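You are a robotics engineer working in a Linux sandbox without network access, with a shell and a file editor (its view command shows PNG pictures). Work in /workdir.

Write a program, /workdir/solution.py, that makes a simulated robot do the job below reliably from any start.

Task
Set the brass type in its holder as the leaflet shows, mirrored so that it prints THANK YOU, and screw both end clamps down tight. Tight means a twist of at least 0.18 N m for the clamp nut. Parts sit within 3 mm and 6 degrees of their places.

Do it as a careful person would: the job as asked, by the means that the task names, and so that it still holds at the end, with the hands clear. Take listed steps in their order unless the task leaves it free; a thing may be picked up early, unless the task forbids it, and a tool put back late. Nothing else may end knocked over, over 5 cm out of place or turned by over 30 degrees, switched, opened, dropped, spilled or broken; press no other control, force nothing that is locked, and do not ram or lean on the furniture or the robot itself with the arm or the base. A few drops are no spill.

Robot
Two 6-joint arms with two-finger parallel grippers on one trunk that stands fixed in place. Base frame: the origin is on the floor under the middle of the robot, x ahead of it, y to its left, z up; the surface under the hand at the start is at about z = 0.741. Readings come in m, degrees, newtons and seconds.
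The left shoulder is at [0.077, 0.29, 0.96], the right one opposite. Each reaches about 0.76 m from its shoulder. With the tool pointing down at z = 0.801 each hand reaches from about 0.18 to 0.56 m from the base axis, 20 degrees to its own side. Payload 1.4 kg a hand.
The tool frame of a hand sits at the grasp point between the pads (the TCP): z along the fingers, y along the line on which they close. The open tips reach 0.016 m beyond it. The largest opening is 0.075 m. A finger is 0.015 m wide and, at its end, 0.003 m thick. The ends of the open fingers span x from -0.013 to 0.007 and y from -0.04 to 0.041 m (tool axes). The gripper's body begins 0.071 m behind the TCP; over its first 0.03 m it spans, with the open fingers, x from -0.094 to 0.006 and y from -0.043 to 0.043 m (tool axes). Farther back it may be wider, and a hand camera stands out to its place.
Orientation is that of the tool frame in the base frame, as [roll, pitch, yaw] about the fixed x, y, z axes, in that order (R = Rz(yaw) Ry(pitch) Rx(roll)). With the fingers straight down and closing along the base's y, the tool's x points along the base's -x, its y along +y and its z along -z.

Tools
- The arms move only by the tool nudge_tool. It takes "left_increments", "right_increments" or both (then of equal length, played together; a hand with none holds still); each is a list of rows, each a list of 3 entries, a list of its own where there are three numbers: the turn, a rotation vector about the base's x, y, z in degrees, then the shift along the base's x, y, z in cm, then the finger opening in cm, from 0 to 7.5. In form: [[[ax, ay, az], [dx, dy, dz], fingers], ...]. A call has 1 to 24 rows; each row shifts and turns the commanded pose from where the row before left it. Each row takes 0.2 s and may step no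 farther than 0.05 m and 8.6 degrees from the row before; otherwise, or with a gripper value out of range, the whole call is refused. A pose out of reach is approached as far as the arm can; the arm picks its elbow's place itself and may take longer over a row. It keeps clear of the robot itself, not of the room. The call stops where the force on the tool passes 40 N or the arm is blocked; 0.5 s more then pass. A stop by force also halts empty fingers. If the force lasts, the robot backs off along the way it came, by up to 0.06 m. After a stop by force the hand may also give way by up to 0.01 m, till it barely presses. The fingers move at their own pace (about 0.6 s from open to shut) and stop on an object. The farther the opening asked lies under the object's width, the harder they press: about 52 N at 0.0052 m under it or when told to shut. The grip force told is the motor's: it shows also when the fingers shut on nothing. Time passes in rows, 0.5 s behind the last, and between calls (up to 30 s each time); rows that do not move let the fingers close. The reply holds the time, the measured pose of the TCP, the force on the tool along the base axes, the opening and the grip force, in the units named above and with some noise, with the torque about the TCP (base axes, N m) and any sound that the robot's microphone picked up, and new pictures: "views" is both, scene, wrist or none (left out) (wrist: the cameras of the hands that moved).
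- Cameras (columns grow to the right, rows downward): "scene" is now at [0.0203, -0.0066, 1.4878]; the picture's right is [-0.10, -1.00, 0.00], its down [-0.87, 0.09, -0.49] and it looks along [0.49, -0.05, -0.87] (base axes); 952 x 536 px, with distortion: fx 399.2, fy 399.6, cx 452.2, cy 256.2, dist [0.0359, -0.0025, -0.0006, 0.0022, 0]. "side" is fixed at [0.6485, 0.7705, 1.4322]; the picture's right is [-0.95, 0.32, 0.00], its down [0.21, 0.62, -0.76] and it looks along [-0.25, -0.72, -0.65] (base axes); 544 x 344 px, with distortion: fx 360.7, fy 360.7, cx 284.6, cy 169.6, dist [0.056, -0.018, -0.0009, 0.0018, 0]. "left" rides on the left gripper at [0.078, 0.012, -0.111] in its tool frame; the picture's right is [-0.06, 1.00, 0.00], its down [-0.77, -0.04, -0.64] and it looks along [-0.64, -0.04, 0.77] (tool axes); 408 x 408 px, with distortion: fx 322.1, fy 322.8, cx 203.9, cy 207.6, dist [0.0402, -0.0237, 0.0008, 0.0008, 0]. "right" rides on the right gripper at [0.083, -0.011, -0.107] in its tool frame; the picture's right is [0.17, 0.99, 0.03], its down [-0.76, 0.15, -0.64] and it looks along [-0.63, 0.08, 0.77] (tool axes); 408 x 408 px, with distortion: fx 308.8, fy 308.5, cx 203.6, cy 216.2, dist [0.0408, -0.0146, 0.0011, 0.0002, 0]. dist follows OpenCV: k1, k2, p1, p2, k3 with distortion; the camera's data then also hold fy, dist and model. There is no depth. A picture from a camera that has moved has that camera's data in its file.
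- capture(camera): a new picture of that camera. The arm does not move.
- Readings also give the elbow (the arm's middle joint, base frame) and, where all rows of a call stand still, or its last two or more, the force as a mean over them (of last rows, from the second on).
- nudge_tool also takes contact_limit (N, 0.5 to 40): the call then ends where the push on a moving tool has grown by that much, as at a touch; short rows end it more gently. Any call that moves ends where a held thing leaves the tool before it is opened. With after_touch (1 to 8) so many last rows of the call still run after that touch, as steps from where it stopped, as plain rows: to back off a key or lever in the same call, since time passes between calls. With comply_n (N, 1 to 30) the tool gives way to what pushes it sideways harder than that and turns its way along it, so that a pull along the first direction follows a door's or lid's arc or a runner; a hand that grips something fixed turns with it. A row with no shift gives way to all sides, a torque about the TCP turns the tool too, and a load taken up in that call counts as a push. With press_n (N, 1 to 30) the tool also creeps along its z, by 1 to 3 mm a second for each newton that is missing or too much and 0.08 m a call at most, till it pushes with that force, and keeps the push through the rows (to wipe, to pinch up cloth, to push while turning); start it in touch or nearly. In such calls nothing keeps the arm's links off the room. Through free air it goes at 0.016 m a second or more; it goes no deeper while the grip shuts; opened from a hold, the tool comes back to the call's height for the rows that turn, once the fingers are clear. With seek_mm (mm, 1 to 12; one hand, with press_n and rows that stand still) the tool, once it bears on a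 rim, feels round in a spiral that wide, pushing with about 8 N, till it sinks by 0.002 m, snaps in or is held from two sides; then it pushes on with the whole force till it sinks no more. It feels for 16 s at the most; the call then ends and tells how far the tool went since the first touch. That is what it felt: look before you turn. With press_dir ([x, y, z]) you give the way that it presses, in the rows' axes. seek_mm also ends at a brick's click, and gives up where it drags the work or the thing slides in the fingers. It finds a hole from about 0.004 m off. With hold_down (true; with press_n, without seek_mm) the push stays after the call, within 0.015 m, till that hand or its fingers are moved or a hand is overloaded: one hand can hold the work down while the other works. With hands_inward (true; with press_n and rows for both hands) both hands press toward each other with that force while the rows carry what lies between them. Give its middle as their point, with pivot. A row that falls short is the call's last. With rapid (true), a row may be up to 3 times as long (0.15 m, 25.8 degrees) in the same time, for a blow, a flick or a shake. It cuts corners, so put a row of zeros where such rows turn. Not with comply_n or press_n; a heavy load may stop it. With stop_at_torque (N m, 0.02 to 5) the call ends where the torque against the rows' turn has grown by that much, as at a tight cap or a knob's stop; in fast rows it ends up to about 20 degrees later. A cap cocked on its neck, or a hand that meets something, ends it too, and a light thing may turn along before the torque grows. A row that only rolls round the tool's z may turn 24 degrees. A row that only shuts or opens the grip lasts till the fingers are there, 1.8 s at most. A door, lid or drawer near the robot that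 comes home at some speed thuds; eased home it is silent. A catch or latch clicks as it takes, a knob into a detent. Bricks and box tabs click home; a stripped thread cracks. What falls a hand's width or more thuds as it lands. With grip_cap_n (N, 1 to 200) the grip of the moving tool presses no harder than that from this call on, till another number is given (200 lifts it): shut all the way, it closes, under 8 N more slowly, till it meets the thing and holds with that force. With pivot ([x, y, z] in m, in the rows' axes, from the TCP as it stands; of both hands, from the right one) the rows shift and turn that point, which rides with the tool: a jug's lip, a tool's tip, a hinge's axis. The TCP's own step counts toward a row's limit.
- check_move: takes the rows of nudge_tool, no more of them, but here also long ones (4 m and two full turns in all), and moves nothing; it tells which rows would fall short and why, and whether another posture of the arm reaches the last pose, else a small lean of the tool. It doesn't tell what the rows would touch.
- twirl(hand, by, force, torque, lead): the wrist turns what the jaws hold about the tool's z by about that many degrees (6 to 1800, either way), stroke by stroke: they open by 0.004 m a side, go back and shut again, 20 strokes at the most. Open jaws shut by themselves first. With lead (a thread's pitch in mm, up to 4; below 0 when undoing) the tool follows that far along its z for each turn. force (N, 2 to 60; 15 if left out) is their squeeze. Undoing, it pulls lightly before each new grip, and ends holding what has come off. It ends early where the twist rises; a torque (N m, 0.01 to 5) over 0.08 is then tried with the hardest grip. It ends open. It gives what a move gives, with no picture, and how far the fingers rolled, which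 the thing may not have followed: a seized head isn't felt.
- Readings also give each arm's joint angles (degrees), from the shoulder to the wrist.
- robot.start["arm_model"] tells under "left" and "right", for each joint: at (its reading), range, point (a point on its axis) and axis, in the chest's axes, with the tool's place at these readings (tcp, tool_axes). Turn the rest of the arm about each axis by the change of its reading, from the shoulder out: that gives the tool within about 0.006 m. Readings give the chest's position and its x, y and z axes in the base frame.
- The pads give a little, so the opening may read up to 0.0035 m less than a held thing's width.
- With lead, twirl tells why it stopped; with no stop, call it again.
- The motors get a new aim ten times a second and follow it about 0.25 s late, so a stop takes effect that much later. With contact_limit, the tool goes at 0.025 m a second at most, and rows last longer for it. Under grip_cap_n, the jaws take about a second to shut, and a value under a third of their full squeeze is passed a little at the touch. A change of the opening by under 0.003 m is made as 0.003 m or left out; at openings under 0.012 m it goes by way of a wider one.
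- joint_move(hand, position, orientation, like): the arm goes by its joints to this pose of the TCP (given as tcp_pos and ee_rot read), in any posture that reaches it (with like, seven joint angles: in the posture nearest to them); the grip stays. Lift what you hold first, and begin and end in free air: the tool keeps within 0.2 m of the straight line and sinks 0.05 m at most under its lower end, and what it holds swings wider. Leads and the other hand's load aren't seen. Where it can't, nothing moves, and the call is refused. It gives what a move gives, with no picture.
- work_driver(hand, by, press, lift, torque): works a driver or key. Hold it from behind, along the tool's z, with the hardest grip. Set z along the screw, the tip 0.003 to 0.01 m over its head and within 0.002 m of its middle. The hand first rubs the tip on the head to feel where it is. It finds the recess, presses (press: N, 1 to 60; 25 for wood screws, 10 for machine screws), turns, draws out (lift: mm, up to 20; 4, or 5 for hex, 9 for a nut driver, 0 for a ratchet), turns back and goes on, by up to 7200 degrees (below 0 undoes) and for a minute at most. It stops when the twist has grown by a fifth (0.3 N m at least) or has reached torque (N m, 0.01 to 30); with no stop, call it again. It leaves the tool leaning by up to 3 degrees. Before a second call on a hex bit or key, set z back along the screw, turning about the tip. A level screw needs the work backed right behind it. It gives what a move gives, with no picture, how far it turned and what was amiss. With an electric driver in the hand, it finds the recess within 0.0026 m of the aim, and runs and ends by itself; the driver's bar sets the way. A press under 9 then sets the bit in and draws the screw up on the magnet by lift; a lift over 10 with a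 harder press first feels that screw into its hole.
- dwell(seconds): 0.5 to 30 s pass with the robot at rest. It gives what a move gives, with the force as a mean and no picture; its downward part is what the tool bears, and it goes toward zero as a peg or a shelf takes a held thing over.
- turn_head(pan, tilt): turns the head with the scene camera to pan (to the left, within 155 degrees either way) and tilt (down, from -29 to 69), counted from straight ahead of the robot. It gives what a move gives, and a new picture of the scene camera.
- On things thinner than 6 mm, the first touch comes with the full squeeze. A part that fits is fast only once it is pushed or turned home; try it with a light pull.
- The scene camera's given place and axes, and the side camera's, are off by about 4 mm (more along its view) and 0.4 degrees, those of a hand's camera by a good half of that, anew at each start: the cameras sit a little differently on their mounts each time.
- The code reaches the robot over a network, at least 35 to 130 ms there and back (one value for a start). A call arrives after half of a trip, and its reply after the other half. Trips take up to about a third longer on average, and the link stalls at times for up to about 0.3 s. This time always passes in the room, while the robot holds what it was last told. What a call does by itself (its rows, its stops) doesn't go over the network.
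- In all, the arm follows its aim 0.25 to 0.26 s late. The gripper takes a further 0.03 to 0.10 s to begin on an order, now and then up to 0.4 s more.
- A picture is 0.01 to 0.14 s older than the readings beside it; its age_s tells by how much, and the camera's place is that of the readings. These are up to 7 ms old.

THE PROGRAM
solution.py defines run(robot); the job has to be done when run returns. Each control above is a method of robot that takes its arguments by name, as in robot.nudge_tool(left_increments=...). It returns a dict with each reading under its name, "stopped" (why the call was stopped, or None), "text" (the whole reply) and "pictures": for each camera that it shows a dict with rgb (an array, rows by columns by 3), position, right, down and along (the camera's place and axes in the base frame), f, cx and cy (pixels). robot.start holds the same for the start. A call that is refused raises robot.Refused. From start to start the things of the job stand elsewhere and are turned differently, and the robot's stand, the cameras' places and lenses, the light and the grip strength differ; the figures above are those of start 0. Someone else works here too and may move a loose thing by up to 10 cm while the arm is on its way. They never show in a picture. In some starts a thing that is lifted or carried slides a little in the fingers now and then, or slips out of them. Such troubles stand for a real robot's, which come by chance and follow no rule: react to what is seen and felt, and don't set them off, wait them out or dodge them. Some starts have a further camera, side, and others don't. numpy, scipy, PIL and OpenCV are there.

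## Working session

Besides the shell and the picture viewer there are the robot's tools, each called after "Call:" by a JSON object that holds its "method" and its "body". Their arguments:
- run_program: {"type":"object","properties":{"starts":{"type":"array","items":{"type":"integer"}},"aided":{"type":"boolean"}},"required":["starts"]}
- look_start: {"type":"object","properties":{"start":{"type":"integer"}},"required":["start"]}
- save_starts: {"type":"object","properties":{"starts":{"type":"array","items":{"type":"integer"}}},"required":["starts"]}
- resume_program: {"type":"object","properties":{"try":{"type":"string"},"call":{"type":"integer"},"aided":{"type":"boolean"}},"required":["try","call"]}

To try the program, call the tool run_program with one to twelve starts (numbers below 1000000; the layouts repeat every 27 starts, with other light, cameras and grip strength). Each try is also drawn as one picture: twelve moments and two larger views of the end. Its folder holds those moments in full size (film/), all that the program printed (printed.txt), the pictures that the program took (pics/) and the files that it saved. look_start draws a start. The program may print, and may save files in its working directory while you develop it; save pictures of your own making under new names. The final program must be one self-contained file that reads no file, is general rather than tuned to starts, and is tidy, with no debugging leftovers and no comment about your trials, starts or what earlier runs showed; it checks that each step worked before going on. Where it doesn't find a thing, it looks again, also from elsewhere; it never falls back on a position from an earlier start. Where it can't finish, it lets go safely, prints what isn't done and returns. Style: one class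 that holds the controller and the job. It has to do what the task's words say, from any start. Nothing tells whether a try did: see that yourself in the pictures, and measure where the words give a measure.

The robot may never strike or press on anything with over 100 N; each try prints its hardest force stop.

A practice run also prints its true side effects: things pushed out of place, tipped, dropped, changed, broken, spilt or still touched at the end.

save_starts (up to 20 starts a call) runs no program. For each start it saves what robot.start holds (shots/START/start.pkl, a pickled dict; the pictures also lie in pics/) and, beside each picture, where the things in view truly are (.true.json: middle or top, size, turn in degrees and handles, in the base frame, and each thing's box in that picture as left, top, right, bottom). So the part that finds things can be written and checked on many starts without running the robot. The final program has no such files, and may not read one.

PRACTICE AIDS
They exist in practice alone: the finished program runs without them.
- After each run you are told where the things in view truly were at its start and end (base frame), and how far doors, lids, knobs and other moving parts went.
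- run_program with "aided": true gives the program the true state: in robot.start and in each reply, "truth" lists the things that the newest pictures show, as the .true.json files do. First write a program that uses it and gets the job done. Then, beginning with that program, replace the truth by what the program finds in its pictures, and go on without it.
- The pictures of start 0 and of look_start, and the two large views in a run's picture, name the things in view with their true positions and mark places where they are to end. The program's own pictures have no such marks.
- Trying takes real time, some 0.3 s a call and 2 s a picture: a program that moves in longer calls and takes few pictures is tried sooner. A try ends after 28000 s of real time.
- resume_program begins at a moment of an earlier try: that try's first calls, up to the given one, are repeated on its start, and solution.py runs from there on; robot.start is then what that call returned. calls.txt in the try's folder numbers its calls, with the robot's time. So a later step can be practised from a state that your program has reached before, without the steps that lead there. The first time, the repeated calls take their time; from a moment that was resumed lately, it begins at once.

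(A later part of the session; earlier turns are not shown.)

```bash
cd /workdir && cat src/40_arm.py src/50_settings.py src/60_control.py src/62_move.py
```

```text
# ---------------------------------------------------------------- arm kinematics

MOVING_JOINTS = [0, 1, 3, 4, 5, 6]
# What is unknown about an arm: its stand's shift and tilt, and each joint's offset and passing play.
STAND, OFFSET, PLAY = slice(0, 5), slice(5, 11), slice(11, 17)
PLAY_SIZE = np.array([0.12, 0.08, 0.08, 0.14, 0.16, 0.12]) * DEG
ARM_SIGMA = np.r_[np.array([10, 4, 10]) * MM, np.array([0.6, 1.6, 0.6, 2, 2, 4.5, 1.6, 2.5]) * DEG, PLAY_SIZE]
BACKLASH = np.array([0.19, 0, 0, 0, 0, 0]) * DEG


def make_chain(model, chest):
    """An arm's six joints in the base frame; the axes of the last two meet at the wrist."""
    def rows(key):
        return np.array(model[key], float)[MOVING_JOINTS]

    points, axes = apply(chest, rows("point")), unit(rows("axis")) @ chest[:3, :3].T
    tool = chest @ pose(model["tcp"], Rotation.from_matrix(np.transpose(model["tool_axes"])).as_matrix())
    return Record(zero=rows("at") * DEG, limits=rows("range") * DEG, points=points, axes=axes, tool=tool,
                  wrist=points[5] + axes[5] * (axes[5] @ (points[4] - points[5])))


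def forward(chain, joints):
    frame = chain.tool
    for axis, point, angle in zip(chain.axes[::-1], chain.points[::-1], (joints - chain.zero)[::-1]):
        frame = turned(frame, axis * angle, point)
    return frame


def angle_about(axis, first, second):
    sine = axis @ (first[[1, 2, 0]] * second[[2, 0, 1]] - first[[2, 0, 1]] * second[[1, 2, 0]])
    return np.arctan2(sine, first @ second - (first @ axis) * (second @ axis))


def solve_joints(chain, tool):
    """The joint angles, elbow up, that give the tool's pose; None beyond the stretched arm."""
    axes, points, normal = chain.axes, chain.points, chain.axes[1]
    motion = tool @ inverse(chain.tool)
    swing = angle_about(axes[0], chain.wrist - points[0], apply(motion, chain.wrist) - points[0])
    motion = turned(motion, -swing * axes[0], points[0])
    turn = motion[:3, :3]
    pitch = angle_about(normal, axes[5], turn @ axes[5])
    turn = rotation(-pitch * normal) @ turn
    side = angle_about(axes[4], axes[5], turn @ axes[5])
    roll = angle_about(axes[5], axes[4], rotation(-side * axes[4]) @ turn @ axes[4])
    span = apply(motion, chain.wrist) - rotation(pitch * normal) @ (chain.wrist - points[3]) - points[1]
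    upper, fore = points[2] - points[1], points[3] - points[2]
    cosine = (span @ span - upper @ upper - fore @ fore) / (2 * np.linalg.norm(upper) * np.linalg.norm(fore))
    if abs(cosine) >= 1:
        return None
    elbow = np.arccos(cosine) - angle_about(normal, upper, fore)
    shoulder = angle_about(normal, upper + rotation(elbow * normal) @ fore, span)
    return wrap(chain.zero + [swing, shoulder, elbow, pitch - shoulder - elbow, side, roll])


def freedom(chain, joints):
    """The least angle by which the joints could still turn before a limit or the stretched elbow."""
    if joints is None:
        return -1.0
    return min((joints - chain.limits[:, 0]).min(), (chain.limits[:, 1] - joints).min(), (joints[2] - 20 * DEG) / 2)


def mismatch(tool, target):
    """The shift and turn from the tool to the target in base axes."""
    return np.r_[target[:3, 3] - tool[:3, 3], rotation_vector(target[:3, :3] @ tool[:3, :3].T)]


def slopes_at(chain, joints, point):
    """How a point of the tool shifts, and the tool turns, with each joint."""
    tool = forward(chain, joints) @ pose(point)
    return np.transpose([mismatch(tool, forward(chain, joints + step) @ pose(point)) for step in 1e-5 * np.eye(6)]) / 1e-5


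def polar_pose(chain, polar):
    """The tool's pose from its bearing and distance from the arm's stand, height, relative heading and lean."""
    bearing, reach, height, heading, lean = polar
    x, y = chain.points[0, :2] + reach * np.array([np.cos(bearing), np.sin(bearing)])
    return pose((x, y, height), tool_axes(bearing + heading, lean))


def polar_of(chain, tool):
    x, y = tool[:2, 3] - chain.points[0, :2]
    bearing, heading = np.arctan2(y, x), np.arctan2(-tool[0, 1], tool[1, 1])
    return np.array([bearing, np.hypot(x, y), tool[2, 3], wrap(heading - bearing), np.arctan2(-tool[2, 0], -tool[2, 2])])


def eased(chain, path, pace):
    """Joint angles, a row apart, that start and end gently along a path of joint angles."""
    path = np.array(path)
    tools = [forward(chain, joints) for joints in path]
    steps = np.array([mismatch(*pair) for pair in zip(tools, tools[1:])])
    rows = np.max([np.linalg.norm(steps[:, :3], axis=1) / (34 * MM), np.linalg.norm(steps[:, 3:], axis=1) / (6.8 * DEG),
                   np.abs(np.diff(path, axis=0)).max(1) / (7.5 * DEG)], 0) / pace
    marks = np.r_[0, np.cumsum(rows + 1e-9)]
    ramp = np.arange(1, np.ceil(marks[-1] + 1.6) + 1)
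    speeds = np.minimum(ramp, ramp[::-1]).clip(0, 2.5)
    reached = np.cumsum(speeds) / speeds.sum() * marks[-1]
    return list(np.transpose([np.interp(reached, marks, column) for column in path.T]))


def stand_of(chain, errors):
    return pose(chain.points[0]) @ screw(np.r_[errors[STAND], 0]) @ pose(-chain.points[0])


def true_pose(chain, errors, joints):
    """Where the tool truly is at these joint readings."""
    return stand_of(chain, errors) @ forward(chain, joints + errors[OFFSET] + errors[PLAY])


def readings_for(chain, errors, tool):
    """The joint readings at which the tool truly has this pose, or None."""
    joints = solve_joints(chain, inverse(stand_of(chain, errors)) @ tool)
    return None if joints is None else joints - errors[OFFSET] - errors[PLAY]


# ---------------------------------------------------------------- the running estimate of everything unknown

def add_unknowns(belief, mean, sigma):
    """Adds independent unknowns to the estimate and gives their slots."""
    slots = len(belief.mean) + np.arange(len(mean))
    belief.mean, belief.spread = np.pad(belief.mean, (0, len(mean))), np.pad(belief.spread, (0, len(mean)))
    reset_unknowns(belief, slots, mean, sigma)
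    return slots


def reset_unknowns(belief, slots, mean, sigma):
    fade_unknowns(belief, slots, np.zeros(len(slots)), sigma)
    belief.mean[slots] = mean


def fade_unknowns(belief, slots, kept, sigma):
    """Keeps only a share of what is known on these unknowns, which scatter about zero."""
    belief.mean[slots] *= kept
    belief.spread[slots] *= kept[:, None]
    belief.spread[:, slots] *= kept
    belief.spread[slots, slots] += (1 - kept ** 2) * np.square(sigma)


def linearise(predict, mean, slots):
    """A predicted pose and how it shifts and turns with each of the slots."""
    centre, columns = predict(mean), []
    for slot in slots:
        nudged = mean.copy()
        nudged[slot] += 1e-5
        columns.append(between(centre, predict(nudged)) / 1e-5)
    return centre, np.transpose(columns)


def foresee(belief, predict, slots):
    """A predicted pose and its covariance."""
    centre, slopes = linearise(predict, belief.mean, slots)
    return centre, slopes @ belief.spread[np.ix_(slots, slots)] @ slopes.T


def assimilate(belief, predict, slots, measured, information, gate=60):
    """Updates the estimate with a measured pose unless that is too far from the predicted one."""
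    strengths, directions = np.linalg.eigh((information + information.T) / 2)
    whiten, mean = (directions * np.sqrt(strengths.clip(0))).T, belief.mean
    for _ in range(2):
        centre, slopes = linearise(predict, mean, slots)
        surprise = whiten @ (between(centre, measured) + slopes @ (mean - belief.mean)[slots])
        slopes = whiten @ slopes
        cross = belief.spread[:, slots] @ slopes.T
        inner = np.linalg.inv(slopes @ cross[slots] + np.eye(6))
        mean = belief.mean + cross @ inner @ surprise
    if surprise @ inner @ surprise > gate:
        return False
    spread = belief.spread - cross @ inner @ cross.T
    belief.mean, belief.spread = mean, (spread + spread.T) / 2
    return True


def blunted(fit, shift, turn, depth=0.0):
    """A fit's information, less what a shape's own faults put in doubt; depth is a share of the distance."""
    floor = np.diag(np.r_[np.full(3, shift), np.broadcast_to(turn, 3)] ** 2)
    eye = depth * inverse(fit.pose)[:3, 3]
    floor[:3, :3] += np.outer(eye, eye)
    return fit.information @ np.linalg.inv(np.eye(6) + floor @ fit.information)


# ---------------------------------------------------------------- settings

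FULL_OPENING = 75 * MM
TRAVEL_HEIGHT = 85 * MM
# How far each joint's command must lead it while it turns up and while it turns down.
FRICTION_LAG = np.array([[0.44, 0.5, 0.2, 0.1, 0.4, 0.3], [-0.44, -0.8, -0.2, -0.1, -0.4, -0.3]]) * DEG
MOUNT_SPREAD = np.diag([2 * MM, 2 * MM, 3 * MM, 0.12 * DEG, 0.12 * DEG, 0.12 * DEG]) ** 2
HEAD_DIRECTIONS = ((0, 58), (18, 52), (-18, 52), (0, 68))
STOCK = (*ROW, "clamp", "clamp", "nut", "nut")
STAGES = ((0.33, 0), (0.39, 0.2), (0.39, -0.2))
# How far a part may shift and turn in the fingers unnoticed, in the tool's axes.
GRIP_SIGMA = np.array([1.2 * MM, 0.15 * MM, 1.2 * MM, 0.4 * DEG, 3 * DEG, 0.4 * DEG])


def leaflet():
    """The steps in their order: the part, its seat on the holder, the height of the rim it must pass and its way in."""
    def fastening(side, way_in):
        seat = upright(side * STUD_PLACE * EX, 0 if side > 0 else np.pi)
        return [Record(name="clamp", seat=seat, rim=STUD_HEIGHT, way_in=way_in),
                Record(name="nut", seat=shifted(seat, CLAMP_HEIGHT * EZ), rim=STUD_HEIGHT - CLAMP_HEIGHT, way_in=0)]

    steps, edge = fastening(1, 0), STUD_PLACE - CLAMP_NOSE - 0.1 * MM
    for name in ROW:
        edge -= TYPE_WIDTH[name] + 0.26 * MM
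        steps.append(Record(name=name, seat=pose((edge + TYPE_WIDTH[name] / 2) * EX), rim=RAIL_HEIGHT, way_in=4 * MM))
    return steps + fastening(-1, 3 * MM)


# ---------------------------------------------------------------- the controller and the job

class Setback(Exception):
    """A step that did not work."""


class Typesetter:
    """Moves both arms, keeps the estimate of the bench up to date and does the job step by step."""

    def __init__(self, robot):
        self.robot = robot
        self.belief = Record(mean=np.zeros(0), spread=np.zeros((0, 0)))
        self.arms = [self.make_arm(hand, side) for hand, side in (("left", 1), ("right", -1))]
        self.bench_slot = add_unknowns(self.belief, [0.741], [10 * MM])
        self.head_slots = add_unknowns(self.belief, np.zeros(6), np.r_[3 * MM, 3 * MM, 5 * MM, np.full(3, 0.3 * DEG)])
        self.holder_slots = add_unknowns(self.belief, np.zeros(3), np.ones(3))
        self.parts, self.room = [], None
        self.take_readings(robot.start)

    def make_arm(self, hand, side):
        start = self.robot.start
        chain = make_chain(start["arm_model"][hand], pose(start["chest position"], np.transpose(start["chest axes"])))
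        arm = Record(hand=hand, side=side, chain=chain, slots=add_unknowns(self.belief, 0 * ARM_SIGMA, ARM_SIGMA),
                     joints=chain.zero, command=chain.zero, lag=FRICTION_LAG.copy(), opening=FULL_OPENING, passed=[],
                     mount=None, mount_spread=MOUNT_SPREAD, parked=False, held=None, grip=None)
        for swing, reach in ((-40, 0.42), (0, 0.35)):
            joints = solve_joints(chain, polar_pose(chain, (side * swing * DEG, reach, 0.8, 0, 0)))
            assimilate(self.belief, lambda mean: true_pose(chain, mean[arm.slots], joints), arm.slots,
                       forward(chain, joints), np.diag([1, 1, 1, 0, 0, 0]) / (7 * MM) ** 2)
        return arm

    # ------------------------------------------------------------ readings and estimates

    def call(self, control, **arguments):
        reply = getattr(self.robot, control)(**arguments)
        self.take_readings(reply)
        return reply

    def take_readings(self, reply):
        for arm in self.arms:
            if arm.hand + "_tcp_pos" not in reply:
                continue
            arm.reading = pose(reply[arm.hand + "_tcp_pos"],
                               Rotation.from_euler("xyz", reply[arm.hand + "_ee_rot"], degrees=True).as_matrix())
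            coarse = np.array(reply[arm.hand + "_joint angles"])[MOVING_JOINTS] * DEG
            motors = solve_joints(arm.chain, arm.reading)
            if motors is None or np.abs(motors - coarse).max() > 0.4 * DEG:
                motors = coarse
            joints = arm.joints
            for passed in (*arm.passed, motors):
                joints = np.clip(joints, passed - BACKLASH, passed + BACKLASH)
            moved = (np.abs(joints - arm.joints) - 0.15 * DEG).clip(0)
            fade_unknowns(self.belief, arm.slots[PLAY], np.exp(-moved / (4 * DEG) - moved.sum() / (60 * DEG)), PLAY_SIZE)
            arm.joints, arm.passed, arm.width = joints, [], reply[arm.hand + "_width"]
            arm.force, arm.torque = np.array(reply[arm.hand + "_force"]), np.array(reply[arm.hand + "_wrist_torque"])

    def tool(self, arm, mean=None):
        return true_pose(arm.chain, (self.belief.mean if mean is None else mean)[arm.slots], arm.joints)

    def joints_for(self, arm, tool):
        return readings_for(arm.chain, self.belief.mean[arm.slots], tool)

    def bench(self, mean=None):
        return (self.belief.mean if mean is None else mean)[self.bench_slot[0]]

    def standing(self, slots, level, mean=None):
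        x, y, yaw = (self.belief.mean if mean is None else mean)[slots]
        return upright((x, y, self.bench(mean) + level), yaw)

    def holder(self, mean=None):
        return self.standing(self.holder_slots, PLATE_THICKNESS, mean)

    def place_of(self, part, mean=None):
        return self.standing(part.slots, part.level, mean)

    def lying(self):
        return [part for part in self.parts if all(part is not arm.held for arm in self.arms)]

    def obstacles(self, but=None):
        return np.vstack([ground_plan("holder", self.holder())]
                         + [ground_plan(part.name, self.place_of(part)) for part in self.lying() if part is not but])

    # ------------------------------------------------------------ moving

    def drive(self, arm, commands, opening=None):
        """Sends one row for each of the joint commands."""
        arm.opening, arm.parked = arm.opening if opening is None else min(opening, FULL_OPENING), False
        for first in range(0, len(commands), 24):
            batch = commands[first:first + 24]
            tools = [forward(arm.chain, joints) for joints in (arm.command, *batch)]
            steps = [mismatch(*pair) for pair in zip(tools, tools[1:])]
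            rows = [[(step[3:] / DEG).tolist(), (100 * step[:3]).tolist(), 100 * arm.opening] for step in steps]
            reply = self.call("nudge_tool", **{arm.hand + "_increments": rows})
            arm.command = arm.joints if reply["stopped"] else batch[-1]
            if reply["stopped"]:
                raise Setback(f"the {arm.hand} arm was stopped: {reply['stopped']}")

    def set_fingers(self, arm, opening):
        self.drive(arm, [arm.command] * 2, opening)

    def follow(self, arm, tools, pace=1.0, opening=None):
        """Leads the tool through the poses, asking as much more of each joint as friction holds it back."""
        path = [self.joints_for(arm, tool) for tool in tools]
        if min(freedom(arm.chain, joints) for joints in path) < 0:
            raise Setback(f"a pose is beyond the {arm.hand} arm's reach")
        commands, strain, reached, run = [], arm.command - arm.joints, arm.joints, np.zeros(6)
        for joints in eased(arm.chain, [arm.joints, *path], pace):
            step = np.where(np.abs(joints - reached) > 0.12 * DEG, joints - reached, 0)
            strain = np.select([step > 0, step < 0], arm.lag, strain)
            reached, run = reached + step, np.where(step * run < 0, step, run + step)
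            commands.append(joints + strain)
        arm.passed = path[:-1]
        self.drive(arm, commands + commands[-1:], opening)
        arm.lag += 0.25 * np.array([run > 3 * DEG, run < -3 * DEG]) * (arm.command - arm.joints - arm.lag).clip(-0.4 * DEG, 0.4 * DEG)

    def glide(self, arm, tool, pace=0.3, opening=None):
        """Moves the tool straight to the pose."""
        start = self.tool(arm)
        step = mismatch(start, tool)
        count = 1 + int(max(np.linalg.norm(step[:3]) / (10 * MM), np.linalg.norm(step[3:]) / (5 * DEG)))
        self.follow(arm, [shifted(turned(start, share * step[3:], start[:3, 3]), share * step[:3])
                          for share in np.arange(1, count + 1) / count], pace, opening)

    def settle(self, arm, tool, tolerance, point=TIP * EZ):
        """Ekes the joints on till a point of the tool is within the (sideways, upright, yaw) tolerance of its aim."""
        for _ in range(10):
            error = mismatch(self.tool(arm) @ pose(point), tool @ pose(point))
            off = np.array([np.linalg.norm(error[:2]), abs(error[2]), abs(error[5])]) > tolerance
            if not off.any():
                return True
            if np.linalg.norm(error[:3]) > 4 * MM or np.linalg.norm(error[3:5]) > 2 * DEG:
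                self.glide(arm, tool)
                continue
            used, change = np.r_[True, True, off[1:]], np.zeros(6)
            rows, joints = np.array([0, 1, 2, 5])[used], np.array([3, 4, 2, 5])[used]
            slopes = slopes_at(arm.chain, arm.joints, point)[np.ix_(rows, joints)]
            change[joints] = np.linalg.lstsq(slopes, error[rows], rcond=None)[0]
            change *= min(1, 1.2 * DEG / np.abs(change).max())
            way, strain = np.sign(change) * (np.abs(change) > 0.04 * DEG), arm.command - arm.joints
            taken_up = way * np.maximum(way * strain, np.maximum(way * arm.lag, 0).max(0))
            command = arm.joints + np.where(way == 0, strain, taken_up + change)
            self.drive(arm, [(arm.command + command) / 2, command])
        return False

    def headroom(self, arm, tool, joints):
        """The hand's distance from the robot's own stand and from the cards, which lean back as they rise."""
        wrist = true_pose(arm.chain, self.belief.mean[arm.slots], np.r_[joints[:4], 90 * DEG, 0])
        points = np.vstack([apply(tool, hand_skin(arm.mount, 35 * MM)), apply(wrist, WRIST_SKIN)])
        shadows = points - 0.2 * (points[:, 2:] - self.bench()) * EX
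        return min(self.room[map_cells(shadows)].min(), points[:, 0].min() - 0.18)

    def route(self, arm, start, end):
        """Poses on an arc about the arm's stand, drawn in as far as it takes to pass the cards."""
        first, last = polar_of(arm.chain, start), polar_of(arm.chain, end)
        shares = np.linspace(0, 1, 3 + int(np.abs((last - first) / [4 * DEG, 0.02, 0.02, 10 * DEG, 6 * DEG]).max()))[1:-1]
        best, widest = None, -1
        for inward in (0, 0.03, 0.06, 0.1, 0.15):
            polars = first + shares[:, None] * (last - first)
            polars[:, 1] -= inward * np.sqrt(np.sin(np.pi * shares))
            tools = [polar_pose(arm.chain, polar) for polar in polars]
            path = [self.joints_for(arm, tool) for tool in tools]
            if min(freedom(arm.chain, joints) for joints in path) < 0:
                continue
            room = min(self.headroom(arm, tool, joints) for tool, joints in zip(tools, path))
            if room > widest + 3 * MM:
                best, widest = tools, room
            if widest > 20 * MM:
                break
        if widest <= 0:
            raise Setback(f"there is no free way for the {arm.hand} arm")
        return best + [end]

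    def raised(self, tool):
        return shifted(tool, max(self.bench() + TRAVEL_HEIGHT - tool[2, 3], 0) * EZ)

    def travel(self, arm, tool, opening=None):
        """Moves the tool up, across and down to the pose."""
        start, end = self.raised(self.tool(arm)), self.raised(tool)
        if start[2, 3] > self.tool(arm)[2, 3] + 15 * MM:
            self.glide(arm, start)
        self.follow(arm, self.route(arm, start, end), 0.7 if arm.held else 1.0, opening)
        if end[2, 3] > tool[2, 3]:
            self.glide(arm, tool)

    def park(self, arm):
        if arm.parked:
            return
        tool = pose((0.3, 0.47 * arm.side, 1.0), tool_axes(30 * DEG * arm.side, 0))
        if self.tool(arm)[2, 3] < tool[2, 3] - 0.06:
            self.travel(arm, tool)
        self.call("joint_move", hand=arm.hand, position=tool[:3, 3].tolist(),
                  orientation=Rotation.from_matrix(tool[:3, :3]).as_euler("xyz", degrees=True).tolist())
        arm.command, arm.parked = solve_joints(arm.chain, tool), True

    def use(self, arm):
        """Clears the bench for this arm."""
        for other in self.arms:
            if other is not arm:
                self.park(other)
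```

```bash
cd /workdir && cat src/64_look.py src/66_plan.py src/68_job.py src/90_run.py dev/logger.py dev/build.py dev/t_replay.py dev/show.py
```

```text
    # ------------------------------------------------------------ looking

    def look(self, arm):
        """A new picture of the hand's camera; while the fingers are empty they tell where the camera sits."""
        view = make_view(self.call("capture", camera=arm.hand)["pictures"][arm.hand])
        if arm.mount is None:
            arm.mount = inverse(view.pose) @ arm.reading
        if arm.held is None and np.trace(arm.mount_spread[:3, :3]) > (0.2 * MM) ** 2:
            fit = fit_shape(view, finger_shape(arm.width), arm.mount, arm.mount_spread)
            self.say("    mount", round(fit.share, 2), between(arm.mount, fit.pose) * U6)
            if fit.share > 0.6:
                arm.mount = fit.pose
                arm.mount_spread = np.linalg.inv(np.linalg.inv(arm.mount_spread) + blunted(fit, 0.2 * MM, 0.5 * DEG))
        view.blockers = hand_solids(arm.mount, arm.width)
        view.slots, view.camera = arm.slots, lambda mean: self.tool(arm, mean) @ inverse(arm.mount)
        return view

    def look_with_head(self, pan, tilt):
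        for arm in self.arms:
            self.park(arm)
        view = make_view(self.call("turn_head", pan=pan, tilt=tilt)["pictures"]["scene"])
        view.slots, view.camera = self.head_slots, lambda mean: view.pose @ screw(mean[self.head_slots])
        return view

    def sight(self, view, slots, place):
        """How a thing's pose in the camera's frame follows from the unknowns, and which of them matter."""
        return lambda mean: inverse(view.camera(mean)) @ place(mean), np.r_[view.slots, self.bench_slot, slots]

    def screens(self, view, but=None):
        """The solids of the parts, in the camera's frame."""
        places = [(part, self.place_of(part)) for part in self.lying() if part.name]
        places += [(arm.held, self.tool(arm) @ arm.grip) for arm in self.arms if arm.held]
        local = inverse(view.camera(self.belief.mean))
        return [(local @ place, SHAPES[part.name].solids[0]) for part, place in places if part is not but]

    def see_holder(self, view):
        predict, slots = self.sight(view, self.holder_slots, self.holder)
        (guess, spread), screens = foresee(self.belief, predict, slots), self.screens(view)
        if in_sight(view, apply(guess, HOLDER.edges[:, :3]), screens).sum() < 40:
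            return False
        fit = fit_holder(view, guess, spread, screens)
        self.note("holder", fit, guess, view)
        return fit.share > 0.6 and assimilate(self.belief, predict, slots, fit.pose, blunted(fit, 0.15 * MM, 0.15 * DEG))

    def accept(self, view, part, fit):
        predict, slots = self.sight(view, part.slots, lambda mean: self.place_of(part, mean))
        turn = np.array([2, 2, 1e4 if part.name == "nut" else 0.5]) * DEG
        return fit.share > 0.6 and assimilate(self.belief, predict, slots, fit.pose, blunted(fit, 0.2 * MM, turn, 0.008))

    def shows(self, view, part):
        """Whether the part should show near and whole in the picture."""
        guess = inverse(view.camera(self.belief.mean)) @ self.place_of(part)
        top = apply(guess, SHAPES[part.name or "nut"].box[1::2])
        return guess[2, 3] < 0.26 and in_sight(view, top, self.screens(view, part), border=10).sum() >= 3

    def track(self, view, part):
        """Refines the place of a part that should be just where it was."""
        guess, spread = foresee(self.belief, *self.sight(view, part.slots, lambda mean: self.place_of(part, mean)))
        screens = self.screens(view, part)
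        screens += [(inverse(view.camera(self.belief.mean)) @ self.holder(), planes) for planes in HOLDER.solids[1:]]
        fit = fit_shape(view, SHAPES[part.name], guess, spread + ROUGH / 4, screens)
        self.note("track " + part.name, fit, guess, view)
        return self.accept(view, part, fit)

    def recognise(self, view, part, names, radius):
        """Looks for one of the named parts near this one's place, and takes its name and pose from the picture."""
        camera = view.camera(self.belief.mean)
        middle = inverse(camera) @ pose(apply(self.place_of(part), (*PLANS[part.name][0][:2], 0)))
        found = suggestions(view, middle, radius, names)
        fits = [(fit_shape(view, SHAPES[name], guess, ROUGH), score, name) for score, name, guess in found]
        self.say("   recognise", self.place_of(part)[:2, 3] * 1e3, [(n, round(s, 2), round(f.share, 2)) for f, s, n in fits])
        fits = [entry for entry in fits if entry[0].share > 0.62]
        if not fits:
            return False
        fit, _, name = max(fits, key=lambda entry: entry[0].share / 2 + entry[1])
        place = camera @ fit.pose
        if any(other.name and other is not part and np.linalg.norm((self.place_of(other) - place)[:3, 3]) < 10 * MM
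               for other in self.lying()):
            return False
        part.name = name
        reset_unknowns(self.belief, part.slots, [*place[:2, 3], yaw_of(place)], [20 * MM, 20 * MM, 10 * DEG])
        self.note("recognise " + name, fit, fit.pose, view)
        return self.accept(view, part, fit)

    def see_grip(self, arm, view):
        """Checks how the held part sits in the fingers, where it may have slid."""
        axes = np.kron(np.eye(2), arm.grip[:3, :3])
        spread, guess = axes.T @ np.diag(GRIP_SIGMA ** 2) @ axes, arm.mount @ arm.grip
        fit = fit_shape(view, SHAPES[arm.held.name], guess, spread)
        self.note("grip", fit, guess, view)
        if fit.share > 0.6:
            arm.grip = inverse(arm.mount) @ fit.pose
        return fit.share > 0.6

    def vantages(self, arm, point):
        """Poses from which the hand's camera sees a point of the bench well, the best first."""
        bearing, reach = polar_of(arm.chain, pose(point))[:2]
        for heading in np.array([0, 45, -45]) * DEG:
            for back, lean in itertools.product((0, 0.03, 0.06, 0.1), np.array([0, 15, 28, 40]) * DEG):
                tool = polar_pose(arm.chain, (bearing, max(reach, 0.24) - back, self.bench() + TRAVEL_HEIGHT, heading, lean))
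                joints = self.joints_for(arm, tool)
                if freedom(arm.chain, joints) > 6 * DEG and self.headroom(arm, tool, joints) > 15 * MM:
                    yield tool
                    break

    def inspect(self, part, names, looks=3):
        """Brings the nearer hand's camera over the part, from several sides if need be, till it is recognised."""
        point = self.place_of(part)[:3, 3]
        arm = self.arms[int(point[1] < 0)]
        self.use(arm)
        for tool in itertools.islice(self.vantages(arm, point), looks):
            self.travel(arm, tool, 50 * MM)
            view = self.look(arm)
            self.see_holder(view)
            if self.recognise(view, part, names, 16 * MM):
                return True
        return False

    def chart(self, view):
        """Charts the cards from a picture of the head and gives the places of things that are not yet known."""
        camera = view.camera(self.belief.mean)
        bench, eye = bench_map(view, camera, self.bench() + PLATE_THICKNESS), camera[:3, 3]
        bodies = [apply(self.holder(), corners((-length, length), (-width, width), (-PLATE_THICKNESS, top)))
                  for _, _, length, width, _, top in PLANS["holder"][:2]]
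        bodies += [apply(self.place_of(part), SHAPES[part.name or "nut"].box) for part in self.lying()]
        covered = np.max([silhouette(bench, eye, body) for body in bodies], 0)
        big, tall = tall_things(bench, covered)
        if self.room is None:
            self.room = MAP_STEP * cv2.distanceTransform(1 - tall * (bench.points[..., 0] > 0.56), cv2.DIST_L2, 5)
        self.note_chart(bench, covered, big, tall)
        return loose_things(bench, covered, big)

    def find_holder(self):
        for direction in HEAD_DIRECTIONS:
            view = self.look_with_head(*direction)
            guess = guess_holder(bench_map(view, view.pose, self.bench() + PLATE_THICKNESS))
            if guess is not None:
                reset_unknowns(self.belief, self.holder_slots, [*guess[:2, 3], yaw_of(guess)], [8 * MM, 8 * MM, 3 * DEG])
                if self.see_holder(view):
                    self.chart(view)
                    return
        raise Setback("the holder was not found")

    def calibrate(self, arm):
        """Learns where the arm truly is by looking at the holder from several sides."""
        self.use(arm)
        self.look(arm)
        seen = 0
        for along, height, heading in ((0.06, 0.15, 0), (0.1, 0.12, 60), (0, 0.1, -50), (0.08, 0.09, -70), (0.1, 0.13, 20)):
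            bearing, reach = polar_of(arm.chain, self.holder() @ pose(-arm.side * along * EX))[:2]
            lean = np.interp(reach, (0.42, 0.52), (0, 22 * DEG))
            self.travel(arm, polar_pose(arm.chain, (bearing, min(reach, 0.5), self.bench() + height, arm.side * heading * DEG, lean)), 50 * MM)
            seen += self.see_holder(self.look(arm))
            if seen == 3:
                return
        raise Setback(f"the {arm.hand} hand's camera did not find the holder")

    def missing(self):
        names = [part.name for part in self.parts]
        return [name for name in dict.fromkeys(STOCK) if names.count(name) < STOCK.count(name)]

    def survey(self):
        """Finds the parts that are missing: the head shows where something lies, and a hand's camera what it is."""
        self.parts = [part for part in self.parts if part.name]
        for direction in HEAD_DIRECTIONS:
            places = self.chart(self.look_with_head(*direction))
            strangers = [Record(name=None, level=0.0, slots=add_unknowns(self.belief, [*place[:2], 0], [8 * MM, 8 * MM, 1]))
                         for place in sorted(places, key=lambda place: (place[1] > 0, abs(place[1])))]
            self.parts += strangers
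            for part in strangers:
                known = [ground_plan(other.name, self.place_of(other)) for other in self.lying() if other.name]
                if not self.missing() or any(gap_to(plan, self.place_of(part)[None, :3, 3]) < 4 * MM for plan in known):
                    self.forget(part)
                else:
                    self.inspect(part, set(STOCK), 2)
            if not self.missing():
                return

    def forget(self, part):
        self.parts = [other for other in self.parts if other is not part]

    # ------------------------------------------------------------ planning

    def effort(self, arm, tool, lean):
        """How awkward a pose of the tool is for the arm; endless if it cannot get there and up again."""
        joints = self.joints_for(arm, tool)
        spare = freedom(arm.chain, joints)
        if spare < 3 * DEG or freedom(arm.chain, self.joints_for(arm, self.raised(tool))) < 2 * DEG \
                or self.headroom(arm, tool, joints) < 6 * MM:
            return np.inf
        return (((lean - 15 * DEG) / (15 * DEG)) ** 2 + (max(60 * DEG - joints[2], 0) / (14 * DEG)) ** 2
                + (max(10 * DEG - spare, 0) / (4 * DEG)) ** 2)

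    def efforts(self, part, place, headings, offsets, margin):
        """The effort of each grasp of a part in this place, by arm, heading, lean and offset."""
        table = np.full((len(self.arms), len(HEADINGS), len(LEANS), len(offsets)), np.inf)
        plan, floor = self.obstacles(part), self.bench()
        plan = plan[np.linalg.norm(plan[:, :2] - place[:2, 3], axis=1) < 0.22 + plan[:, 2]]
        for (a, arm), h, (l, lean) in itertools.product(enumerate(self.arms), np.flatnonzero(headings), enumerate(LEANS)):
            hand = hand_skin(arm.mount, span(part.name, HEADINGS[h]), opening_for(part.name, HEADINGS[h]))
            for o, offset in enumerate(offsets):
                tool = place @ grasp_pose(part.name, HEADINGS[h], lean, offset)
                effort = self.effort(arm, tool, lean) if o == 0 or lean > 45 * DEG else effort
                if effort < np.inf:
                    points = apply(tool, hand)
                    room = min(gap_to(plan, points[points[:, 2] < floor + 50 * MM]), points[:, 2].min() - floor + 3 * MM)
                    if room > margin and points[:, 2].min() > floor + 2 * MM:
                        table[a, h, l, o] = effort + abs(offset) / (8 * MM) + 1.5 * np.exp((margin - room) / (1.5 * MM))
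        return table

    def stages(self, part):
        """Free spots of the bench where a part can be put down to be taken anew."""
        plan, spots = self.obstacles(part), corners(np.arange(0.28, 0.5, 0.02), np.arange(-0.4, 0.41, 0.02), (self.bench(),))
        spots = spots[[gap_to(plan, spot[None]) > (58 if part.name == "clamp" else 42) * MM for spot in spots]]
        return [spots[np.linalg.norm(spots[:, :2] - stage, axis=1).argmin()] for stage in STAGES] if len(spots) else []

    def plan(self, part, goal, at_once=True):
        """The part's next move: to the goal or, if no grasp suits both places, to a spot from which one does."""
        skew = np.abs([heading - squared(part.name, heading) for heading in HEADINGS])
        square = np.round([squared(part.name, heading) / HEADINGS[1] for heading in HEADINGS]).astype(int)
        narrow = np.array([span(part.name, heading) < 0.055 for heading in HEADINGS])
        across = (np.abs(np.sin(HEADINGS)) < 0.01) | (part.name == "nut")
        taking = 0.4 * self.efforts(part, self.place_of(part), narrow & (skew < 31 * DEG), OFFSETS, 2.5 * MM)
        taking += (skew[:, None, None] / (12 * DEG)) ** 2
        setting = self.efforts(part, goal, across, OFFSETS, 0.8 * MM)
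        alike = range(0, 24, 1 if part.name == "nut" else 12 if part.name in REVERSIBLE else 24)

        def option(table, place, turn, onward, final):
            total = taking + table[:, (square + turn) % 24]
            a, h, l, o = np.unravel_index(total.argmin(), total.shape)
            return Record(effort=total.min() + onward, arm=self.arms[a], heading=HEADINGS[h], lean=LEANS[l],
                          offset=OFFSETS[o], place=place @ upright(0, HEADINGS[turn]), turn=HEADINGS[turn], final=final)

        options = [option(setting, goal, turn, 0, True) for turn in alike if at_once]
        if min((choice.effort for choice in options), default=np.inf) > setting.min() + 2.5:
            for spot in self.stages(part):
                table = 0.4 * self.efforts(part, pose(spot), narrow | True, OFFSETS[:1], 5 * MM)
                for turn in range(24):
                    onward = min((np.roll(table, twin - turn, 1) + setting).min() for twin in alike)
                    options.append(option(table, pose(spot), turn, 2.5 + min(onward, 50), False))
        best = min(options, key=lambda choice: choice.effort, default=None)
        return best if best and best.effort < np.inf else None

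    # ------------------------------------------------------------ handling a part

    def pick(self, part, move):
        """Comes down on the part by steps, with a look at each, grips it and lifts it."""
        arm, grasp = move.arm, grasp_pose(part.name, move.heading, move.lean, move.offset)
        self.use(arm)
        self.travel(arm, shifted(self.place_of(part) @ grasp, 28 * MM * EZ), opening_for(part.name, move.heading))
        if not self.track(self.look(arm), part):
            self.forget(part)
            raise Setback(f"the {part.name} is not where it was")
        self.glide(arm, shifted(self.place_of(part) @ grasp, 2 * MM * EZ), 0.2)
        self.track(self.look(arm), part)
        self.settle(arm, self.place_of(part) @ grasp, (1.0 * MM, 0.8 * MM, 2 * DEG))
        self.track(self.look(arm), part)
        self.say("  grasp error", mismatch(self.place_of(part) @ grasp, self.tool(arm)) * U6)
        self.set_fingers(arm, 0)
        self.say("  width", arm.width * 1e3, span(part.name, squared(part.name, move.heading)) * 1e3)
        if not -4 * MM < arm.width - span(part.name, squared(part.name, move.heading)) < 2 * MM:
            self.set_fingers(arm, opening_for(part.name, move.heading))
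            raise Setback(f"the {part.name} was not gripped")
        arm.held, arm.grip = part, squeezed(part.name, inverse(self.tool(arm)) @ self.place_of(part))
        self.glide(arm, self.raised(self.tool(arm)))
        self.see_grip(arm, self.look(arm))

    def carried(self, arm, place):
        """The tool's pose that puts the held part in this place."""
        return place @ inverse(arm.grip)

    def offset(self, arm, place):
        """How far the held part is from this place, in the place's axes."""
        return between(place, self.tool(arm) @ arm.grip)

    def sink(self, arm, depth):
        """Lets the shoulder alone down, which does not shake the other joints; gives how far the tool went."""
        before, command = self.tool(arm)[2, 3], arm.command.copy()
        command[1] = max(command[1], arm.joints[1] + arm.lag[0, 1]) + depth / -slopes_at(arm.chain, arm.joints, TIP * EZ)[2, 1]
        self.drive(arm, list(np.linspace(arm.command, command, 4)[1:]))
        return before - self.tool(arm)[2, 3]

    def touch_down(self, arm):
        """Lowers the held part till something bears it."""
        still = 0
        for _ in range(12):
            went = self.sink(arm, 1.5 * MM)
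            self.say("   sink", went * 1e3, (arm.command - arm.joints) / DEG, arm.force)
            still = still + 1 if went < 0.4 * MM else 0
            if still == 3:
                break

    def let_go(self, arm, level):
        part, place = arm.held, self.tool(arm) @ arm.grip
        self.drive(arm, [np.r_[arm.command[0], (arm.joints + arm.lag.mean(0))[1:]]])
        arm.held, part.level = None, level
        reset_unknowns(self.belief, part.slots, [*place[:2, 3], yaw_of(place)], [1.5 * MM, 1.5 * MM, 3 * DEG])
        self.set_fingers(arm, arm.width + 13 * MM)
        self.glide(arm, shifted(self.tool(arm), 25 * MM * EZ), 0.2)
        view = self.look(arm)
        self.see_holder(view)
        return self.track(view, part)

    def put_down(self, arm, place):
        self.travel(arm, self.carried(arm, shifted(place, 20 * MM * EZ)))
        self.see_grip(arm, self.look(arm))
        self.glide(arm, self.carried(arm, place), 0.15)
        self.touch_down(arm)
        self.say("  down", self.offset(arm, place) * U6)
        self.let_go(arm, 0.0)

    def check_approach(self, arm):
        view = self.look(arm)
        self.see_grip(arm, view)
        self.see_holder(view)

    def insert(self, arm, step, turn):
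        """Brings the held part over its seat, past the rim and down."""
        def aim(back, height):
            return self.holder() @ shifted(step.seat, (-back, 0, height)) @ upright(0, turn)

        def foot():
            return arm.grip[:3, 3]

        self.travel(arm, self.carried(arm, aim(step.way_in, 29 * MM - step.seat[2, 3])))
        self.check_approach(arm)
        self.say("  above", self.offset(arm, aim(step.way_in, 0)) * U6)
        for attempt in range(5):
            self.glide(arm, self.carried(arm, aim(step.way_in, step.rim + 2 * MM)), 0.15)
            self.check_approach(arm)
            self.say("  hover", self.offset(arm, aim(step.way_in, 0)) * U6)
            back = step.way_in if step.name in ROW else 0
            done = self.settle(arm, self.carried(arm, aim(back, step.rim + 1.5 * MM)), (0.4 * MM, 0.9 * MM, 1 * DEG), foot())
            self.say("  settled", done, self.offset(arm, aim(back, 0)) * U6)
            self.sink(arm, 4 * MM)
            self.say("  sunk", self.offset(arm, aim(back, 0)) * U6)
            self.glide(arm, self.carried(arm, aim(0, 0)), 0.08)
            self.say("  glided", self.offset(arm, aim(0, 0)) * U6)
            if step.name == "nut":
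                return
            self.check_approach(arm)
            self.say("  seen", self.offset(arm, aim(0, 0)) * U6)
            if self.offset(arm, aim(0, 0))[2] < 4 * MM:
                self.settle(arm, self.carried(arm, aim(0, 0)), (0.7 * MM, 1 * MM, 2 * DEG), foot())
                self.say("  final", self.offset(arm, aim(0, 0)) * U6)
                return
        raise Setback(f"the {step.name} did not go into its seat")

    def fit(self, step):
        for _ in range(4):
            goal = self.holder() @ step.seat
            choices = [(part, self.plan(part, goal)) for part in self.parts if part.name == step.name and part.level == 0]
            choices = [choice for choice in choices if choice[1]]
            if not choices:
                raise Setback(f"no grasp was found for the {step.name}")
            part, move = min(choices, key=lambda choice: choice[1].effort)
            self.say("MOVE", part.name, move.arm.hand, move.heading / DEG, move.lean / DEG, move.offset * 1e3, move.final, move.effort)
            self.pick(part, move)
            if not move.final:
                self.put_down(move.arm, move.place)
                continue
            self.insert(move.arm, step, move.turn)
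            self.let_go(move.arm, PLATE_THICKNESS + step.seat[2, 3])
            self.say("SET", part.name, between(self.holder() @ step.seat, self.place_of(part)) * U6)
            return

    def work(self):
        self.find_holder()
        for arm in self.arms:
            self.calibrate(arm)
        self.survey()
        for step in leaflet():
            self.fit(step)
        for arm in self.arms:
            self.park(arm)


def run(robot):
    Typesetter(robot).work()
import pickle,traceback,copy,time
np.set_printoptions(precision=1,suppress=True,linewidth=220)
U6=np.array([1e3]*3+[1/DEG]*3)
def tname(t):
    n=t['name']; return 'nut' if 'nut' in n else 'clamp' if 'clamp' in n else 'heart' if 'heart' in n else n.split()[1].upper() if 'letter' in n else None
class Logged(Typesetter):
    def __init__(s,robot):
        s.log=[]; s.n=0; s.notes=open('notes.txt','w'); s.t=0; s.truth=[]; s.t0=time.time(); s.npic=0
        s.rec('start',{},robot.start); super().__init__(robot)
        g=globals(); fs,fh=fit_shape,fit_holder; names={id(v):k for k,v in SHAPES.items()}
        def fs2(view,outline,guess,spread,blockers=()):
            if id(outline) in names: s.log[-1].setdefault('args',[]).append((names[id(outline)],guess,spread,[*view.blockers,*blockers]))
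            return fs(view,outline,guess,spread,blockers)
        def fh2(view,guess,spread,blockers):
            s.log[-1].setdefault('args',[]).append(('holder',guess,spread,[*view.blockers,*blockers])); return fh(view,guess,spread,blockers)
        g['fit_shape'],g['fit_holder']=fs2,fh2
    def say(s,*a): print(f'[{s.n}]',*(round(float(x),2) if isinstance(x,(float,np.floating)) else x for x in a),file=s.notes,flush=True)
    def rec(s,name,kw,r):
        d={k:v for k,v in r.items() if k!='pictures'}
        d['pictures']={c:{k:v for k,v in p.items() if k!='rgb'} for c,p in r['pictures'].items()}
        s.npic+=len(d['pictures'])
        if r.get('truth') and d['pictures']: s.truth=r['truth']
        s.log.append(dict(n=s.n,name=name,kw=kw,r=d,fits=[])); s.t=r.get('t',s.t)
        for l in r.get('text','').splitlines():
            if any(w in l.lower() for w in ('sound','heard','short','thud','crack','click')): s.say('TEXT',l[:200])
    def call(s,control,**kw):
        s.n+=1; r=super().call(control,**kw); s.rec(control,kw,r)
        s.log[-1]['q']={a.hand:a.joints.copy() for a in s.arms}; s.log[-1]['tool']={a.hand:s.tool(a) for a in s.arms}
        return r
    def drive(s,arm,commands,*a,**k):
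        try: return super().drive(arm,commands,*a,**k)
        finally: s.log[-1]['cmd']={a.hand:a.command.copy() for a in s.arms}; s.log[-1]['hand']=arm.hand
    def note(s,tag,fit,guess,view):
        s.say('    fit',tag,f'{fit.share:.2f}',fit.count,between(guess,fit.pose)*U6)
        if fit.count: s.log[-1]['fits'].append(dict(tag=tag,pose=fit.pose,px=project(view,apply(fit.pose,fit.debug[0][:,:3])).astype(np.float32),w=fit.debug[4].astype(np.float32),share=fit.share,guess=guess))
        s.log[-1]['camera']=view.camera(s.belief.mean); s.log[-1]['mount']={a.hand:a.mount for a in s.arms}; s.log[-1]['holder']=s.holder(); s.log[-1]['width']={a.hand:a.width for a in s.arms}
    def note_chart(s,b,covered,big,tall):
        im=b.image[:,:,::-1].clip(0,255).astype(np.uint8).copy(); im[big>0,0]=255; im[tall>0,2]=255; im[tall>0,1]//=2; im[covered>0,2]=200
        for p in loose_things(b,covered,big): r,c=map_cells(p); cv2.circle(im,(int(c),int(r)),10,(255,0,255),1)
        cv2.imwrite(f'chart{s.n}.png',im.transpose(1,0,2)[::-1,::-1])
    def save(s):
        pickle.dump(s.log,open('log.pkl','wb')); print(f'calls {s.n} pics {s.npic} t {s.t:.0f} real {time.time()-s.t0:.0f} cpu {time.process_time():.0f}')
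JOB=Logged
def run(robot):
    j=JOB(robot)
    try: j.work()
    except Exception: print(traceback.format_exc()[-700:])
    finally: j.save()
import glob,sys,re
s=''.join(open(f).read() for f in sorted(glob.glob('/workdir/src/*.py')))
if len(sys.argv)>1:
    s=s.replace('share=float(np.average(found, weights=edges[:, 7])))','share=float(np.average(found, weights=edges[:, 7])), debug=(edges, pixels, normals, offsets, weights))')
    s+='\n\n'+open('/workdir/dev/logger.py').read()+''.join('\n'+open(f).read() for f in sys.argv[1:] if f!='-')
else:
    s=''.join(l for l in s.splitlines(True) if not re.match(r'\s*self\.(note\w*|say)\(',l))
compile(s,'solution.py','exec')
open('/workdir/solution.py','w').write(s)
from core import *
U6=np.array([1e3]*3+[57.3]*3); np.set_printoptions(precision=1)
ims=[]; S=[]
for run in sys.argv[1:]:
    L=loadrun(run)
    for e in L:
        best={}
        for n,guess,spread,bl in e.get('args',[]):
            if n not in ROW: continue
            (h,p),=e['r']['pictures'].items(); v=make_view(pic(p)); f=fit_shape(v,SHAPES[n],guess,spread,bl)
            if n not in best or f.share>best[n][0].share: best[n]=(f,guess,v)
        for n,(f,guess,v) in best.items():
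            S.append(f.share)
            if f.share<.8:
                print(run,e['n'],n,round(f.share,2),f.count,between(guess,f.pose)*U6)
                c=apply(guess,SHAPES[n].box.mean(0)); ims.append(draw(v,[f],4,np.r_[project(v,c),v.focal[0]*.022/c[2]],220))
print(len(S),np.mean(S))
if ims: mont(ims[:12],6)
# show.py run cols scale n1 n2 ... [crop=r]
from core import *
run,cols,sc=sys.argv[1],int(sys.argv[2]),float(sys.argv[3]); L=loadrun(run); ims=[]
crop=[int(a[5:]) for a in sys.argv if a.startswith('crop=')]; plain='plain' in sys.argv
ns=[]
for a in sys.argv[4:]:
    if a[0].isdigit(): ns+=[int(a)] if '-' not in a else [n for n in range(int(a.split('-')[0]),min(len(L),int(a.split('-')[1])+1)) if L[n]['r']['pictures']]
for n in ns:
    e=L[n]
    for h,p in e['r']['pictures'].items():
        i=cv2.resize(cv2.imread(p['file']),None,fx=sc,fy=sc,interpolation=cv2.INTER_CUBIC if sc>1 else cv2.INTER_AREA)
        for f in [] if plain else e['fits']:
            for u,k in zip(f['px'],f['w']): cv2.circle(i,tuple(np.round(((u+.5)*sc-.5)*16).astype(int)),10,(255,0,255) if k>.2 else (255,255,0),-1,cv2.LINE_AA,4)
        if h!='scene':
            if crop and 'mount' in e:
                u=((project(make_view(pic(p)),apply(e['mount'][h],TIP*EZ))+.5)*sc).astype(int); r=int(crop[0]*sc); i=np.pad(i,((r,r),(r,r),(0,0)))[u[1]:u[1]+2*r,u[0]:u[0]+2*r]
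            i=i[::-1,::-1].copy()
        cv2.putText(i,f"{n} "+' '.join(f"{f['tag'].split()[-1]}:{f['share']:.2f}" for f in e['fits']),(3,14),0,.45,(0,255,255),1); ims.append(i)
mont(ims,cols)
```

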